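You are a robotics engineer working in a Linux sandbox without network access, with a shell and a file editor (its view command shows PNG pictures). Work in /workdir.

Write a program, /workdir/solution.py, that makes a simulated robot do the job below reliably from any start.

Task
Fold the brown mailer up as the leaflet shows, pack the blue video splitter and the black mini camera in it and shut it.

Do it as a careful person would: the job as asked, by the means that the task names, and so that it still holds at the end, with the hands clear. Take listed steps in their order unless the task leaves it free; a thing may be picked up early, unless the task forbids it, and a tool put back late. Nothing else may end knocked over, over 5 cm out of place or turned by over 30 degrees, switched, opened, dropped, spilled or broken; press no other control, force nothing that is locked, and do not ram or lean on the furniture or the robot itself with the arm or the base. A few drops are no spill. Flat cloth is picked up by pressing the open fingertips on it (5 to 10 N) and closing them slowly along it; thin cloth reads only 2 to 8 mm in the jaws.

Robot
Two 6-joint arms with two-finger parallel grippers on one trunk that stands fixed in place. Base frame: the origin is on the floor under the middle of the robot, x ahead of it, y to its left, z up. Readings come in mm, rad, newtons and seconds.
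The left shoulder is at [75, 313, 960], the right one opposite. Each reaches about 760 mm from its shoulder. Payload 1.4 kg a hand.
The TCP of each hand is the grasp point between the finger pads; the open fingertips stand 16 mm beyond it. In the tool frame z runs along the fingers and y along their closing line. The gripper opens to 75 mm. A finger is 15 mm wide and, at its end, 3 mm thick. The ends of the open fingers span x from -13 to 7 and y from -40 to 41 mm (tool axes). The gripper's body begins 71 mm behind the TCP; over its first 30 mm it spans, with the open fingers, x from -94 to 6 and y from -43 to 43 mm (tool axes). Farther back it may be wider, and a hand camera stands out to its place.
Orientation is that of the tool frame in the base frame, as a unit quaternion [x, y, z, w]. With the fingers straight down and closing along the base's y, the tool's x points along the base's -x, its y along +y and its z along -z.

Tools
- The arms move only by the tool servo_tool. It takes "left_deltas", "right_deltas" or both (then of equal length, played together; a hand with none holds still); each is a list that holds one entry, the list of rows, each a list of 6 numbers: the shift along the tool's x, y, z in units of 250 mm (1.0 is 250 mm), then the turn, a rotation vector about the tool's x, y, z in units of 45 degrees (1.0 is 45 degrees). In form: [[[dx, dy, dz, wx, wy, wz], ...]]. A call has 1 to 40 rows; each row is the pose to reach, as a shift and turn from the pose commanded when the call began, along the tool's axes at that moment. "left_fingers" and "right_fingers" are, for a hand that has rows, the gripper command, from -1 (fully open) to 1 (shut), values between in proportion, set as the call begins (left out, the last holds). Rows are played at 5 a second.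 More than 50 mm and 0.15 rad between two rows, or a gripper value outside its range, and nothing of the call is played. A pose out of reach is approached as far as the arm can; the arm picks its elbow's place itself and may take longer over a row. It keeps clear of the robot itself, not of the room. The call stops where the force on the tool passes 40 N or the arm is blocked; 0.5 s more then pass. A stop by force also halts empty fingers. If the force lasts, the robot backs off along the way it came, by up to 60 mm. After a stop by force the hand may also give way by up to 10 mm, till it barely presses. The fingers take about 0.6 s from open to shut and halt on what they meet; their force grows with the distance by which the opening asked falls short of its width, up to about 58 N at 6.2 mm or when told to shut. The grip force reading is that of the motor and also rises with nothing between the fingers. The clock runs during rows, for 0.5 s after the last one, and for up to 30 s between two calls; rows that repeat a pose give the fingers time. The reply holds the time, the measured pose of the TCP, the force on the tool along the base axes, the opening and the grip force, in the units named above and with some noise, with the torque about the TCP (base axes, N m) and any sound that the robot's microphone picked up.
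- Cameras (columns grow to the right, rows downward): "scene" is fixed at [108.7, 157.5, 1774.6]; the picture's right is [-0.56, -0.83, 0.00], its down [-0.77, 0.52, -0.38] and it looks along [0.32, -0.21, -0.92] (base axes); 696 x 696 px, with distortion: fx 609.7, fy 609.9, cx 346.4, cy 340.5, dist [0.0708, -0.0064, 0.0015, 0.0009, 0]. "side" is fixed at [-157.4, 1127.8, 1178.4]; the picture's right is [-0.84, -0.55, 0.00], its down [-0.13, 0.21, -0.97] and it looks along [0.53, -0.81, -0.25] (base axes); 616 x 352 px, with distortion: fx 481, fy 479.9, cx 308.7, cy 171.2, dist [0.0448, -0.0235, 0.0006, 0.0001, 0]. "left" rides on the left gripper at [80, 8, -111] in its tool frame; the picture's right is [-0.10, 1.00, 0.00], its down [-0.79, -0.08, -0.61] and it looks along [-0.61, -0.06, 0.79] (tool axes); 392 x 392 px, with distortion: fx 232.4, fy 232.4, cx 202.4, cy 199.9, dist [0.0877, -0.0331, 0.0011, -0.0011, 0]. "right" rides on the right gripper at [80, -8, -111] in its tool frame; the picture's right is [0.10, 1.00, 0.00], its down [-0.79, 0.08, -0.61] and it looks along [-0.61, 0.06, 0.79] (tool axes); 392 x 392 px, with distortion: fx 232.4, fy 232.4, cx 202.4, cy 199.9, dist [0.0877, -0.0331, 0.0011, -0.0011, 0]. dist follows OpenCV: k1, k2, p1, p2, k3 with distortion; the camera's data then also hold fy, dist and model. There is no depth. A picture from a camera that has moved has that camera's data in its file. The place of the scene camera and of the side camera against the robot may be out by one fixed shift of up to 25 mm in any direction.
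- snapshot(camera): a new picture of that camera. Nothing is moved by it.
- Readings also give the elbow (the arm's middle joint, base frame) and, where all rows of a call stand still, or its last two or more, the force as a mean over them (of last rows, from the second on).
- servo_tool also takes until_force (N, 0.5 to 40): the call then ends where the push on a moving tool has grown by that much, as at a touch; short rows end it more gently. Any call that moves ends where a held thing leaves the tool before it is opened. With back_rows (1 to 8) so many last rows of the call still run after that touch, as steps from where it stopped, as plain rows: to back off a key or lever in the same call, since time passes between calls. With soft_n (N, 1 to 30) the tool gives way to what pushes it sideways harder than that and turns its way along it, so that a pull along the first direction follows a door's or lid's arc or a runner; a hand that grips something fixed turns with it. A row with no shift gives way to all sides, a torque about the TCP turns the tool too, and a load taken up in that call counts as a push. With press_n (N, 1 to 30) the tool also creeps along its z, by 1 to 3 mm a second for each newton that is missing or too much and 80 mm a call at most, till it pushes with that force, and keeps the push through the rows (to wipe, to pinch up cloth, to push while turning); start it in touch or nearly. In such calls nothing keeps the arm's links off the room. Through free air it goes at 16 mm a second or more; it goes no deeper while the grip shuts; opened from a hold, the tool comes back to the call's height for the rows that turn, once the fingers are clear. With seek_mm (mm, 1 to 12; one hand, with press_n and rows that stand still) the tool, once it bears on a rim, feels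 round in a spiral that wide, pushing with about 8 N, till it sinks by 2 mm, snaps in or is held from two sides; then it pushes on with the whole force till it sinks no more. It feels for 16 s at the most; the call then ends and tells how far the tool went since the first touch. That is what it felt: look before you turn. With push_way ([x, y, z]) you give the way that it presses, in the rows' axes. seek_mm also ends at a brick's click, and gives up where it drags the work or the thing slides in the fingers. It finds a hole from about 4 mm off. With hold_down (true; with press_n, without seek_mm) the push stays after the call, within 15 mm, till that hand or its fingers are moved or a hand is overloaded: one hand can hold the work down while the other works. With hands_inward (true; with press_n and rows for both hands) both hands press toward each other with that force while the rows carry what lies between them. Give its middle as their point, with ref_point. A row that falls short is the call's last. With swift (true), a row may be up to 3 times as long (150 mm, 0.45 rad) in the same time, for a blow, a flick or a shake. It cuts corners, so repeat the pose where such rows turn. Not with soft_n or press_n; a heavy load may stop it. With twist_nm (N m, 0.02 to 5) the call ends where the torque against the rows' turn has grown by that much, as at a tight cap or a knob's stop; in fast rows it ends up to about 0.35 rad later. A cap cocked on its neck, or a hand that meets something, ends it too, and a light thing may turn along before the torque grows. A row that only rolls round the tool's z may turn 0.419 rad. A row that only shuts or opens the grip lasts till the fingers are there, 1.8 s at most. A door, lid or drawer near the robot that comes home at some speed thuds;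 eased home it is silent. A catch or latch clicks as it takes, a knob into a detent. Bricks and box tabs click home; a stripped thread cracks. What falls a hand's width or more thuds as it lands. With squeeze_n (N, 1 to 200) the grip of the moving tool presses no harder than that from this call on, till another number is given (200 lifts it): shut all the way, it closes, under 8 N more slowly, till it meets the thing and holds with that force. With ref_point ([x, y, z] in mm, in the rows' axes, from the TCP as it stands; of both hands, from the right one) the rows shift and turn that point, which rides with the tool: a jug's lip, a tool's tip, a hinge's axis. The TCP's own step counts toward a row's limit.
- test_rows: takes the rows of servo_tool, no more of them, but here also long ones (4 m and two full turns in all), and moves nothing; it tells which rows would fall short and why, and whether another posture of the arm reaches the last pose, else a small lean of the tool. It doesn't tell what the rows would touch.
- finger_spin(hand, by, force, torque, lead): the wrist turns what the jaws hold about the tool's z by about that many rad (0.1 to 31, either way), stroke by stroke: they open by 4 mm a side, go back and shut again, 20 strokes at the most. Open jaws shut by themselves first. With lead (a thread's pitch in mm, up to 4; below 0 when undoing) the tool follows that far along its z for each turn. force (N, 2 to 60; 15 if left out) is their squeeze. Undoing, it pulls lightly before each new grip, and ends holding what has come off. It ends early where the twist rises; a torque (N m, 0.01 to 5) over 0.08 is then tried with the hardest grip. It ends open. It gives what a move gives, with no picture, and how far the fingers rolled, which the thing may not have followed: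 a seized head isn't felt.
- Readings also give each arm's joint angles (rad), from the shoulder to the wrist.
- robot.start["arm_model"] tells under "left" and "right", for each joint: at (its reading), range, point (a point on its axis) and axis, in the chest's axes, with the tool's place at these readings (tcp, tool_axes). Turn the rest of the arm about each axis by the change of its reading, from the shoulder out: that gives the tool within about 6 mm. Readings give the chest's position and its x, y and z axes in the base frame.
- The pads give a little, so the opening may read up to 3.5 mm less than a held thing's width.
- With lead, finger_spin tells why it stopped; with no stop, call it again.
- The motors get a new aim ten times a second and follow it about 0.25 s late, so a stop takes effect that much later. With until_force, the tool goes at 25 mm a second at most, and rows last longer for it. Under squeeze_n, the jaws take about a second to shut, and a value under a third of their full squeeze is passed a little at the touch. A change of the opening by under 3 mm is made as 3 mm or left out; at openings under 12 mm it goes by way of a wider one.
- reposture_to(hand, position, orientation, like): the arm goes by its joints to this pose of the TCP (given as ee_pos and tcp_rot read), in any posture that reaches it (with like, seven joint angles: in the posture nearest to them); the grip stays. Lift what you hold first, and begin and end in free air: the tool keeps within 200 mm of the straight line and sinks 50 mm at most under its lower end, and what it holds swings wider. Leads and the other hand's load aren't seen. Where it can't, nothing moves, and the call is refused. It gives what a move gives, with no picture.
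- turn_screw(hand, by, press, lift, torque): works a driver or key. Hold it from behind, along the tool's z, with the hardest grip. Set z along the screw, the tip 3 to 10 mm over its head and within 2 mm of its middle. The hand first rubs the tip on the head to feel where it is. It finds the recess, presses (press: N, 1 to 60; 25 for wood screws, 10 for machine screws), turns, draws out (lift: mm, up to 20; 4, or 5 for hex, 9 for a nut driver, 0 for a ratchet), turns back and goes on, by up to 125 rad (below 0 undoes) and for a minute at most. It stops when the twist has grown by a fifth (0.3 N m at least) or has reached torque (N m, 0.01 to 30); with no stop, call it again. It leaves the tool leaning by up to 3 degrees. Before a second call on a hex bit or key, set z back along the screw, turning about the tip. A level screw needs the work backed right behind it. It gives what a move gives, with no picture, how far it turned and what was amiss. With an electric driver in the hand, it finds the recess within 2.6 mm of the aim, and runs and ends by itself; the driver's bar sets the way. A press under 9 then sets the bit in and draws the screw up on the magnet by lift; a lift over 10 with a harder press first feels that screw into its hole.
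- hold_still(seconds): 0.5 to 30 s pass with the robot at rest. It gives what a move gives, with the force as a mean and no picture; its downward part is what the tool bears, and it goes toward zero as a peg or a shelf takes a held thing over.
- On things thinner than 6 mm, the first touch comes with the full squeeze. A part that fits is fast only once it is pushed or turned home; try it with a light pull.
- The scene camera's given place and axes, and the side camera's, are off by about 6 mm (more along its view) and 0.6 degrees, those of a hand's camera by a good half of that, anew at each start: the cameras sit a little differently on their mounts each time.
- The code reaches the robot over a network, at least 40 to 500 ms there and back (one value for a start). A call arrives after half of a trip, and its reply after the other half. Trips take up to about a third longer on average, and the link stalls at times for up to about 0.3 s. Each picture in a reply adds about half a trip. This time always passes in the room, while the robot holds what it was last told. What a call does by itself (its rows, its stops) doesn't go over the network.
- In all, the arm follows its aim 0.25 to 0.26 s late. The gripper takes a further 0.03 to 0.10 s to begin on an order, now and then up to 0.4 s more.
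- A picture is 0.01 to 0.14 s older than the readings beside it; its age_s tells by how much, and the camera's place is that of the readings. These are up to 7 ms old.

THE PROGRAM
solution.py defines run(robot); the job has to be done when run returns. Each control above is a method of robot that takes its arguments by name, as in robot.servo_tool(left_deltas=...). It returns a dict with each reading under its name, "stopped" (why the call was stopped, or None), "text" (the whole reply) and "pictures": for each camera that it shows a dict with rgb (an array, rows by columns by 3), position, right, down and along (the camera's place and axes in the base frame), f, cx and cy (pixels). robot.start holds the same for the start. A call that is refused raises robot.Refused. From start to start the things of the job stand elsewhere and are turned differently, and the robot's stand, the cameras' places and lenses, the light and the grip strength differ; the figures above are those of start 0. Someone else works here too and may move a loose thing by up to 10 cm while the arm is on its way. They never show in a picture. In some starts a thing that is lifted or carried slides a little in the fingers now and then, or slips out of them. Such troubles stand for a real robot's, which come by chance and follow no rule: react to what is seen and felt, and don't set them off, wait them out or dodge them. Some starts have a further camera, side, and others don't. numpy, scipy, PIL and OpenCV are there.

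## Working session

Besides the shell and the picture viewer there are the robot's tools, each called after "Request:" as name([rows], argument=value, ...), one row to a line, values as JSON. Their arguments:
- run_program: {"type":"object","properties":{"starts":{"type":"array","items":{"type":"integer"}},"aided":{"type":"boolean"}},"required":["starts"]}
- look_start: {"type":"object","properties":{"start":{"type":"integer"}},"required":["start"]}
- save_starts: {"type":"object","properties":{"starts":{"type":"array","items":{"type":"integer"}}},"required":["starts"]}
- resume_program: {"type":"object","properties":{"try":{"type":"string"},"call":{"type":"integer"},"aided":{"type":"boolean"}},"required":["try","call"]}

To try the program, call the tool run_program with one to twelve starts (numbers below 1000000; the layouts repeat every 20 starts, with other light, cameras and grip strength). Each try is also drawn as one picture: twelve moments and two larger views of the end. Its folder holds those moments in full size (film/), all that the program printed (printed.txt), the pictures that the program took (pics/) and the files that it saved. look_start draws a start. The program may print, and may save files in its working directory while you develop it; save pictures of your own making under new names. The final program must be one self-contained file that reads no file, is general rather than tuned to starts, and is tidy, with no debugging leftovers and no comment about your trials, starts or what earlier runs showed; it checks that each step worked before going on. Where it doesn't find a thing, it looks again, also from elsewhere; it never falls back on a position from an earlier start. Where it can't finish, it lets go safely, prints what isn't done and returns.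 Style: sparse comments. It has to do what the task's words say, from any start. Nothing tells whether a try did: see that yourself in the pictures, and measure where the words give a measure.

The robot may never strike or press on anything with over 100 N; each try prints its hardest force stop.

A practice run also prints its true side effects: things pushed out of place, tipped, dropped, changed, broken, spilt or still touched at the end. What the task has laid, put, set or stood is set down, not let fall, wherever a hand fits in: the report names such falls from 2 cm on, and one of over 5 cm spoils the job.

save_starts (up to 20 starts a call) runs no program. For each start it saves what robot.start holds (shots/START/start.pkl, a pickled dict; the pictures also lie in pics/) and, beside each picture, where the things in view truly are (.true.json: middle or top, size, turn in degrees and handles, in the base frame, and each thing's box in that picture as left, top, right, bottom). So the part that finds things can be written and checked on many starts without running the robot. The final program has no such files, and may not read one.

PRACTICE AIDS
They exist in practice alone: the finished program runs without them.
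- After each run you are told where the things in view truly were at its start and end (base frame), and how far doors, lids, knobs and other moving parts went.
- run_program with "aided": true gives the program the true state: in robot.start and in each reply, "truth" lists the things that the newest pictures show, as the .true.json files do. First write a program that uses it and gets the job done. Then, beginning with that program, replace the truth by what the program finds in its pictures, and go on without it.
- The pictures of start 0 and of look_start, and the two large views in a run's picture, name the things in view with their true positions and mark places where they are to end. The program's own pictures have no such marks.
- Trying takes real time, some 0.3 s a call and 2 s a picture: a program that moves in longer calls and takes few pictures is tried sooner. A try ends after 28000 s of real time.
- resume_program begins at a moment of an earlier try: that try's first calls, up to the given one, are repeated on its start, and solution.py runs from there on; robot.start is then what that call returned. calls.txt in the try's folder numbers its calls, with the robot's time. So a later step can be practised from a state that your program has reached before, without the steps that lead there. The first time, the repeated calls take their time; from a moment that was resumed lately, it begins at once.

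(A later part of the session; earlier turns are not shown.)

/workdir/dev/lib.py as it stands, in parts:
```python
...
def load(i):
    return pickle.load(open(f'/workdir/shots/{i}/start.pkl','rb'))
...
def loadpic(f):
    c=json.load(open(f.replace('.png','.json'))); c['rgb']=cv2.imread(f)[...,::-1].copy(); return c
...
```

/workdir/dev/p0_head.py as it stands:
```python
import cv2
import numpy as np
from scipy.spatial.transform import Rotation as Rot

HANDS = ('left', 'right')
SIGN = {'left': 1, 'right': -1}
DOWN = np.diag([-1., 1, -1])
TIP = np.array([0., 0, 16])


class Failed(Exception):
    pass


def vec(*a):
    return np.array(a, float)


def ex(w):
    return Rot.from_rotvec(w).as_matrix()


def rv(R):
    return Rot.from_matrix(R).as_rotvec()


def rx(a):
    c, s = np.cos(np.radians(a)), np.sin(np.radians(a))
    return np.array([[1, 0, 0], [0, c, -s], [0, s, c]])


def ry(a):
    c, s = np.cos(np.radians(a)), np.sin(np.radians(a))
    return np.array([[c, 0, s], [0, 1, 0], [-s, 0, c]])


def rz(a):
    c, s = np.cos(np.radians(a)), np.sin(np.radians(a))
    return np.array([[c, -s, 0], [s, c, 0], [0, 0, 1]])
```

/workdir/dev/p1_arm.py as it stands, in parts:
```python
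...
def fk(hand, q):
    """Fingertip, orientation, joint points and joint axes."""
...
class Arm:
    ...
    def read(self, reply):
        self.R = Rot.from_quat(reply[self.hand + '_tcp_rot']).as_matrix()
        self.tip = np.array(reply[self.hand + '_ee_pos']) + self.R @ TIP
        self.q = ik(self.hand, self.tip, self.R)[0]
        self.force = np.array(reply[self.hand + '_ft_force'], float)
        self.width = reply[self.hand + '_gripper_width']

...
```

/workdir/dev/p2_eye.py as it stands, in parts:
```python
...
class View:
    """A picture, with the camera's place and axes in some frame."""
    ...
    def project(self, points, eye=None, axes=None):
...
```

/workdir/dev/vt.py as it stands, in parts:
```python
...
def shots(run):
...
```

View /workdir/v/a.png

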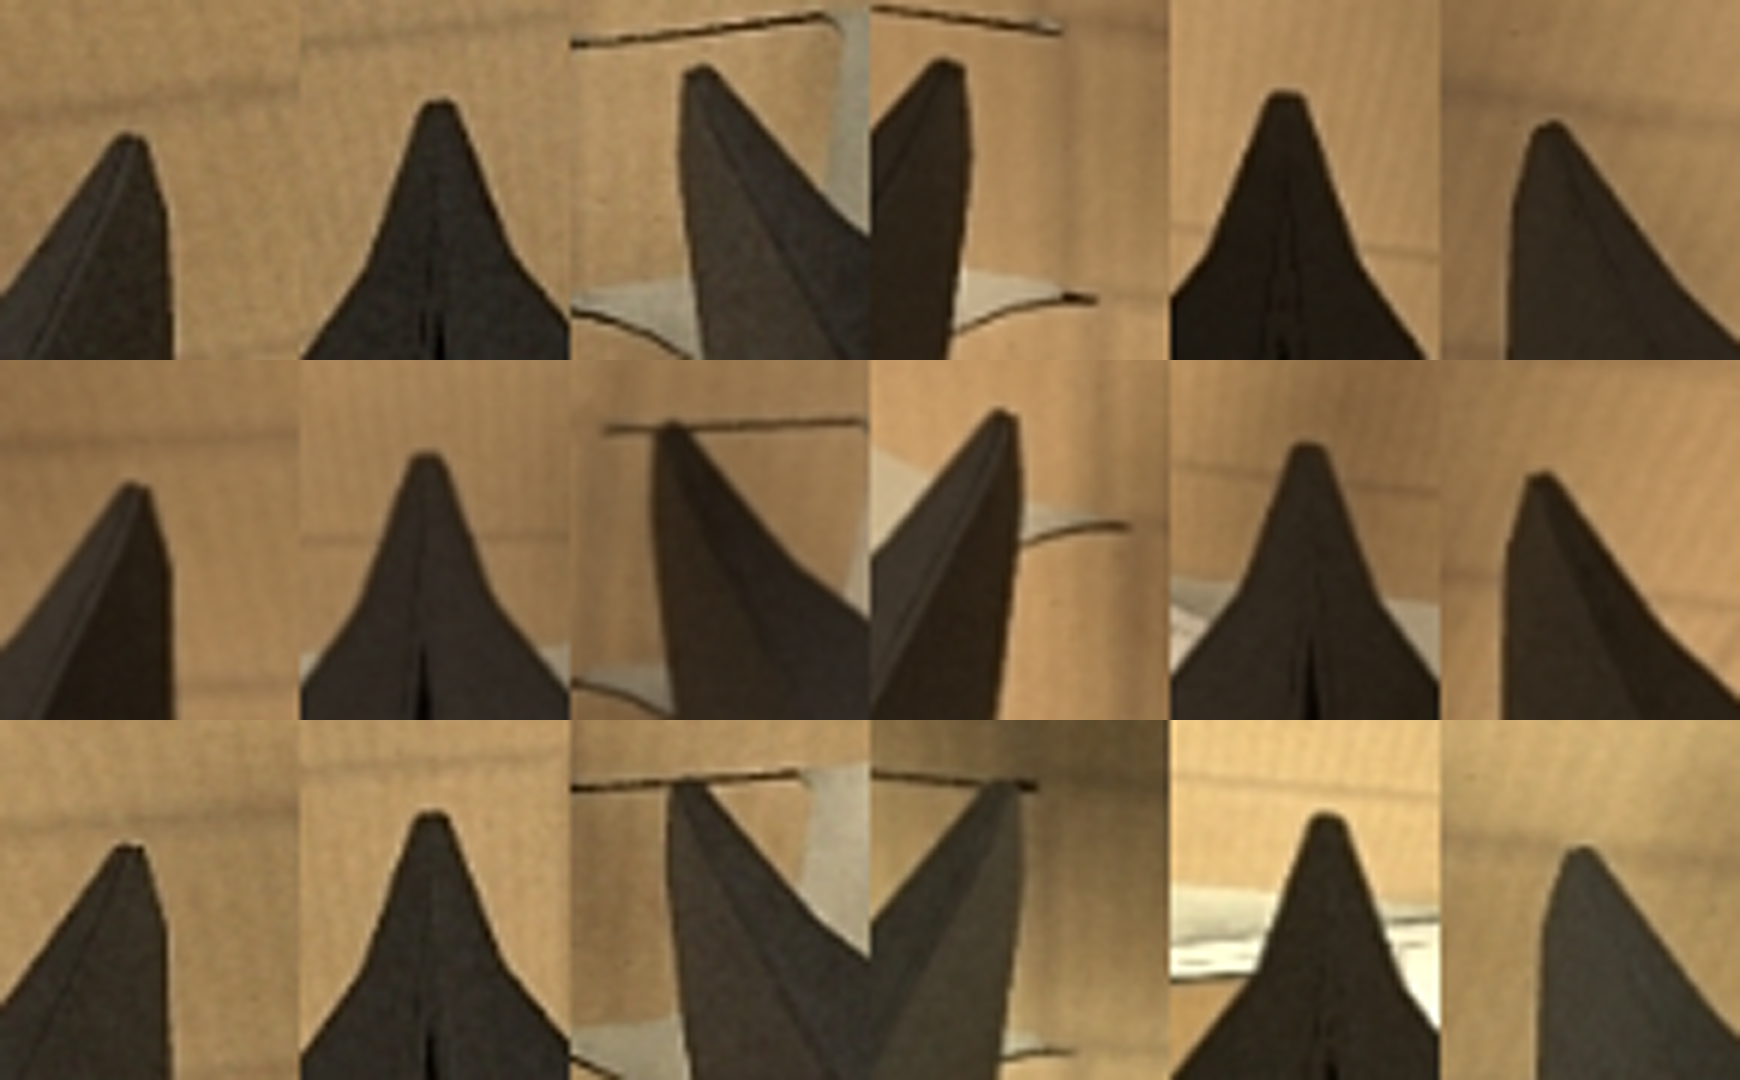

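```bash
cd /workdir/dev; cat > t3.py <<'EOF'
exec(open('/workdir/dev/vt.py').read())
from scipy.optimize import least_squares
ALL=pickle.load(open('/workdir/v/cal.pkl','rb'))
def apex(rgb,guess):
    x0,y0=int(guess[0])-16,int(guess[1])-14
    g=cv2.resize(rgb[y0:y0+36,x0:x0+33].max(2).astype(np.float32),None,fx=4,fy=4,interpolation=cv2.INTER_CUBIC)
    lo,hi=np.percentile(g,8),np.percentile(g,70)
    m=cv2.morphologyEx((g<(lo+hi)/2).astype(np.uint8),cv2.MORPH_OPEN,cv2.getStructuringElement(cv2.MORPH_ELLIPSE,(13,13)))
    n,lab=cv2.connectedComponents(m); k=np.bincount(lab[-1],minlength=n)[1:].argmax()+1
    ys,xs=np.nonzero(lab==k); top=ys.min(); sel=(ys>top+4)&(ys<top+16)
    return vec(x0+(xs[sel].mean()+.5)/4-.5,y0+top/4-.5)
def mount(h,pic,R,tcp,width,AP=(4,1.5)):
    v=View(pic); s=SIGN[h]
    v.eye=vec(80,8*s,-111); v.axes=R.T@v.axes
    P=np.array([(AP[0],k*(width/2+AP[1]),16) for k in(-1,1)]); px=np.array([apex(pic['rgb'],g) for g in v.project(P)])
    r=least_squares(lambda e:(v.project(P,e)-px).ravel(),v.eye); return r.x,r.fun,v.axes
M={}
for run in sorted({a['run'] for a in ALL}):
    for h in HANDS:
        E=[]
        for f,cam,e,prev in shots(run):
            r=prev['r']
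            if cam==h and r[h+'_gripper_width']>60:
                R=Rot.from_quat(r[h+'_tcp_rot']).as_matrix(); x,res,ax=mount(h,loadpic(f),R,None,r[h+'_gripper_width']); E.append(x); print(run[-7:],h,x,res)
        M[run,h]=np.mean(E,0),ax
pickle.dump(M,open('/workdir/v/mount.pkl','wb'))
def gravity(h,q):
    tip,R,pts,axes=fk(h,q); c=[(1.2,(pts[1]+pts[2])/2,2),(1.,(pts[2]+pts[3])/2,3),(.4,pts[3],4),(.4,pts[4],5),(.8,tip-R[:,2]*120-R[:,0]*35,6)]
    return np.array([sum(m*9.81*np.cross(p-pts[j],-Z)@axes[j] for m,p,k in c if j<k) for j in range(6)])/1000
for (run,h),(eye,ax) in M.items():
    D=[a for a in ALL if a['run']==run and a['cam']==h and a['doubt'][:2].max()<2]
    meas=[]
    for a in D:
        Rt=a['T']@a['axes']@ax.T; tip=a['o']+a['T']@a['eye']-Rt@(eye-TIP); meas.append((tip,Rt))
    raw=np.array([np.r_[t-a['tip'],np.degrees(rv(Rt@a['R'].T))] for a,(t,Rt) in zip(D,meas)])
    def res(x,mode):
        o=[]
        for a,(t,Rt) in zip(D,meas):
            p,R,pts,axes=fk(h,a['q']+np.radians(x[:6])); p0,R0=fk(h,a['q'])[:2]
            p=p-p0+a['tip']+(x[9:12] if mode&1 else 0)+(R@x[12:15] if mode&2 else 0); R=R@ex(np.radians(x[6:9]))
            o.append(np.r_[(t-p),np.degrees(rv(Rt@R.T))*2.5])
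        return np.r_[np.ravel(o),x[:6]/2,x[6:9]/(3 if mode&4 else .4),x[9:12]/5,x[12:15]/5]
    print(run[-7:],h,len(D),'raw mean',raw.mean(0),'sd',raw.std(0),'touch z',np.array([t[2]-740 for a,(t,Rt) in zip(D,meas) if a['tip'][2]<746]))
    for mode in(0,1,2,4,7):
        r=least_squares(res,np.zeros(15),args=(mode,)); o=r.fun[:-15].reshape(-1,6)
        print('   ',mode,'rms',np.sqrt((o**2).mean(0))/[1,1,1,2.5,2.5,2.5],'x',r.x[:6],r.x[6:9],r.x[9:12],r.x[12:])
EOF
python3 t3.py
```

```text
_start0 left [  78.5    8.3 -111.5] [-0.  -0.5  0.   0.4]
_start0 left [  78.3    8.2 -111.5] [-0.  -0.5  0.   0.4]
_start0 right [  76.3   -9.  -108. ] [-0.   0.2  0.  -0.2]
_start0 right [  76.2   -8.7 -107.9] [-0.   0.1  0.  -0.1]
start17 left [  77.9    7.  -108.7] [-0.  -0.2  0.   0.2]
start17 left [  72.     3.5 -100.5] [-0.1 -1.6  0.1  1.5]
start17 right [  74.4   -4.9 -104.2] [ 0.  -0.3 -0.   0.3]
start17 right [  74.4   -4.7 -104.1] [ 0.  -0.3 -0.   0.3]
_start4 left [  80.3    8.4 -114.9] [ 0.   0.1 -0.  -0. ]
_start4 left [  80.3    8.7 -115.1] [ 0.  0. -0. -0.]
_start4 right [  79.8   -7.5 -115.4] [-0.   0.1  0.  -0.1]
_start4 right [  79.1   -7.4 -116.1] [ 0. -0. -0.  0.]
_start0 left 16 raw mean [-1.6  3.2  1.4  1.2 -0.5  1.9] sd [1.4 4.  1.2 0.5 0.5 0.2] touch z [2.7 2.3 2.4]
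    0 rms [1.6 2.4 1.1 0.3 0.5 0.2] x [ 0.4 -0.7  0.8 -0.2  2.1  2.7] [ 0.3 -0.3  0.5] [0. 0. 0.] [0. 0. 0.]
    1 rms [1.8 1.9 1.1 0.4 0.5 0.2] x [ 1.  -0.7  0.7  0.1  1.8  2.9] [-0.  -0.4  0.2] [ 2.6  4.1 -0.3] [0. 0. 0.]
    2 rms [0.9 1.8 1.  0.3 0.4 0.2] x [ 0.2 -0.3  0.4 -0.7  1.7  2. ] [ 0.2  0.2 -0.1] [-0. -0.  0.] [ 3.9 -2.4 -1.8]
    4 rms [1.8 2.3 1.1 0.3 0.5 0.2] x [ 0.3 -0.6  0.6 -0.1  2.1  3.9] [ 0.4 -0.4  1.8] [0. 0. 0.] [0. 0. 0.]
    7 rms [0.8 1.4 0.9 0.3 0.4 0.2] x [ 0.7 -0.5  0.7 -0.6  1.4  1. ] [-0.1  0.1 -1.5] [ 2.9  2.8 -0.1] [ 3.9 -2.5 -1.8]
_start0 right 12 raw mean [-5.2  4.6  2.1  1.7 -2.2  2.2] sd [1.4 1.4 1.8 0.6 0.9 0.2] touch z [3.]
    0 rms [1.6 2.3 1.6 0.4 0.4 0.2] x [ 0.6 -2.2  3.4 -3.5 -1.  -2.1] [ 0.3 -0.6  0.4] [0. 0. 0.] [0. 0. 0.]
    1 rms [1.  1.4 1.6 0.4 0.3 0.1] x [-0.5 -1.5  2.1 -3.1 -1.  -2.4] [ 0.1 -0.5 -0.3] [-9.   4.1 -0.2] [0. 0. 0.]
    2 rms [1.2 1.9 1.5 0.4 0.4 0.2] x [ 0.7 -1.4  2.7 -3.7 -0.8 -1.5] [ 0.2 -0.5 -0. ] [-0.  0. -0.] [ 2.5 -2.2 -3.2]
    4 rms [1.3 2.3 1.6 0.5 0.4 0.2] x [ 0.7 -2.1  3.2 -3.4 -1.1 -3.3] [ 0.4 -0.8  1.7] [0. 0. 0.] [0. 0. 0.]
    7 rms [0.7 0.6 1.4 0.3 0.2 0.1] x [-0.7 -0.7  0.9 -2.8 -0.9 -0.9] [ 0.1 -0.3 -2. ] [-10.8   2.6   0.7] [ 3.5 -0.6 -0.3]
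start17 left 14 raw mean [-3.5  5.2  4.1  1.6 -1.1 -0.9] sd [4.3 3.4 1.5 0.2 0.4 0.3] touch z [6.9 6.7]
    0 rms [2.8 2.8 1.4 0.4 0.3 0.2] x [ 0.6 -1.6  1.3  0.5  2.  -1. ] [ 0.2 -0.1 -0.3] [0. 0. 0.] [0. 0. 0.]
    1 rms [2.2 2.4 1.4 0.4 0.3 0.2] x [ 0.1 -2.4  3.  -0.2  1.9 -1.4] [ 0.3 -0.3 -0.3] [ 4.  -6.3  1.5] [0. 0. 0.]
    2 rms [0.8 1.2 1.  0.4 0.2 0.2] x [ 0.5 -0.4  0.   0.1  1.9 -0.7] [0.1 0.2 0. ] [-0. -0.  0.] [ 7.2  0.6 -4. ]
    4 rms [2.6 3.  1.4 0.4 0.3 0.2] x [ 0.7 -1.6  1.3  0.5  2.  -1.6] [ 0.3 -0.1 -1.1] [0. 0. 0.] [0. 0. 0.]
    7 rms [0.7 0.8 0.9 0.4 0.3 0.2] x [ 0.4 -1.   1.  -0.1  1.9 -0.4] [0.2 0.1 0.5] [ 2.5 -3.1 -2.2] [ 6.1  1.3 -5.8]
start17 right 15 raw mean [-1.9  1.4  1.5 -0.5 -2.4  2.2] sd [2.3 0.9 1.2 0.4 0.3 0.3] touch z [3.1 3.4]
    0 rms [2.2 1.6 1.4 0.5 0.6 0.2] x [ 1.  -0.8  0.9 -0.7  1.2 -2. ] [ 0.1 -1.   0.4] [0. 0. 0.] [0. 0. 0.]
    1 rms [1.7 1.3 1.3 0.3 0.4 0.1] x [ 0.2 -0.5  0.7 -1.1  1.5 -2.2] [-0.3 -0.6 -0.1] [-6.   4.5  0.9] [0. 0. 0.]
    2 rms [1.1 1.5 1.2 0.4 0.4 0.1] x [ 1.1 -0.3  0.6 -1.4  1.1 -1.3] [ 0.2 -0.5 -0. ] [ 0. -0.  0.] [ 4.2 -1.6 -2.7]
    4 rms [2.  1.7 1.4 0.5 0.6 0.2] x [ 1.1 -0.8  0.8 -0.6  1.2 -2.9] [ 0.1 -1.1  1.5] [0. 0. 0.] [0. 0. 0.]
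    7 rms [0.7 0.9 1.1 0.3 0.3 0.1] x [ 0.4 -0.1  0.1 -1.4  1.4 -0.7] [-0.2 -0.3 -1.3] [-5.7  3.1 -0.3] [ 3.7 -1.1 -2.8]
_start4 left 14 raw mean [-2.6 -2.3  3.2 -1.7 -2.4  1.8] sd [2.  1.6 1.8 0.7 0.6 0.2] touch z [3.2 0.5]
    0 rms [1.4 1.5 1.7 0.5 0.4 0.1] x [ 0.3 -2.7  3.7 -3.5 -0.1  2.4] [ 0.1 -0.3  0.2] [0. 0. 0.] [0. 0. 0.]
    1 rms [0.9 1.5 1.6 0.5 0.4 0.1] x [ 0.4 -2.1  2.7 -3.2 -0.2  2.5] [-0.1 -0.2  0.1] [-2.9  3.3 -0.7] [0. 0. 0.]
    2 rms [1.5 1.1 1.5 0.5 0.4 0.1] x [ 0.1 -2.1  3.4 -3.9 -0.   2. ] [ 0.1 -0.2 -0.1] [-0.  0.  0.] [ 1.9 -0.8 -3.1]
    4 rms [1.4 1.5 1.7 0.5 0.4 0.1] x [ 0.2 -2.6  3.7 -3.5 -0.1  3. ] [ 0.1 -0.3  0.9] [0. 0. 0.] [0. 0. 0.]
    7 rms [0.6 0.9 1.4 0.4 0.3 0.1] x [ 0.1 -1.4  1.4 -2.8 -0.   0.8] [ 0.   0.1 -1.2] [-5.6  3.7 -1.3] [ 3.8 -2.  -0.8]
_start4 right 16 raw mean [-0.4 -0.7  0.5  1.  -2.2  1.8] sd [2.3 1.8 1.  0.6 0.5 0.1] touch z [2.8 1.7 3. ]
    0 rms [2.5 1.5 1.  0.5 0.7 0.2] x [-0.1 -0.7  1.2 -1.  -0.3 -2.4] [ 0.5 -1.3  0.2] [0. 0. 0.] [0. 0. 0.]
    1 rms [2.  1.6 1.1 0.3 0.3 0.1] x [-0.5 -0.  -0.  -1.2 -0.1 -2.1] [-0.1 -0.8 -0.3] [-8.   0.9 -0.3] [0. 0. 0.]
    2 rms [1.4 1.6 0.7 0.4 0.4 0.1] x [ 0.2 -0.6  1.9 -2.4 -0.6 -1.8] [ 0.5 -0.7 -0.1] [-0. -0. -0.] [ 3.6 -1.3 -4.4]
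    4 rms [2.4 1.5 1.  0.5 0.7 0.2] x [-0.  -0.7  1.2 -0.8 -0.3 -2.8] [ 0.6 -1.5  0.6] [0. 0. 0.] [0. 0. 0.]
    7 rms [1.  1.1 0.8 0.2 0.2 0.1] x [-0.6 -0.3  0.7 -2.  -0.3 -0.8] [-0.1 -0.6 -1.7] [-6.1  4.1 -2.5] [ 3.  -0.7 -4.3]
```

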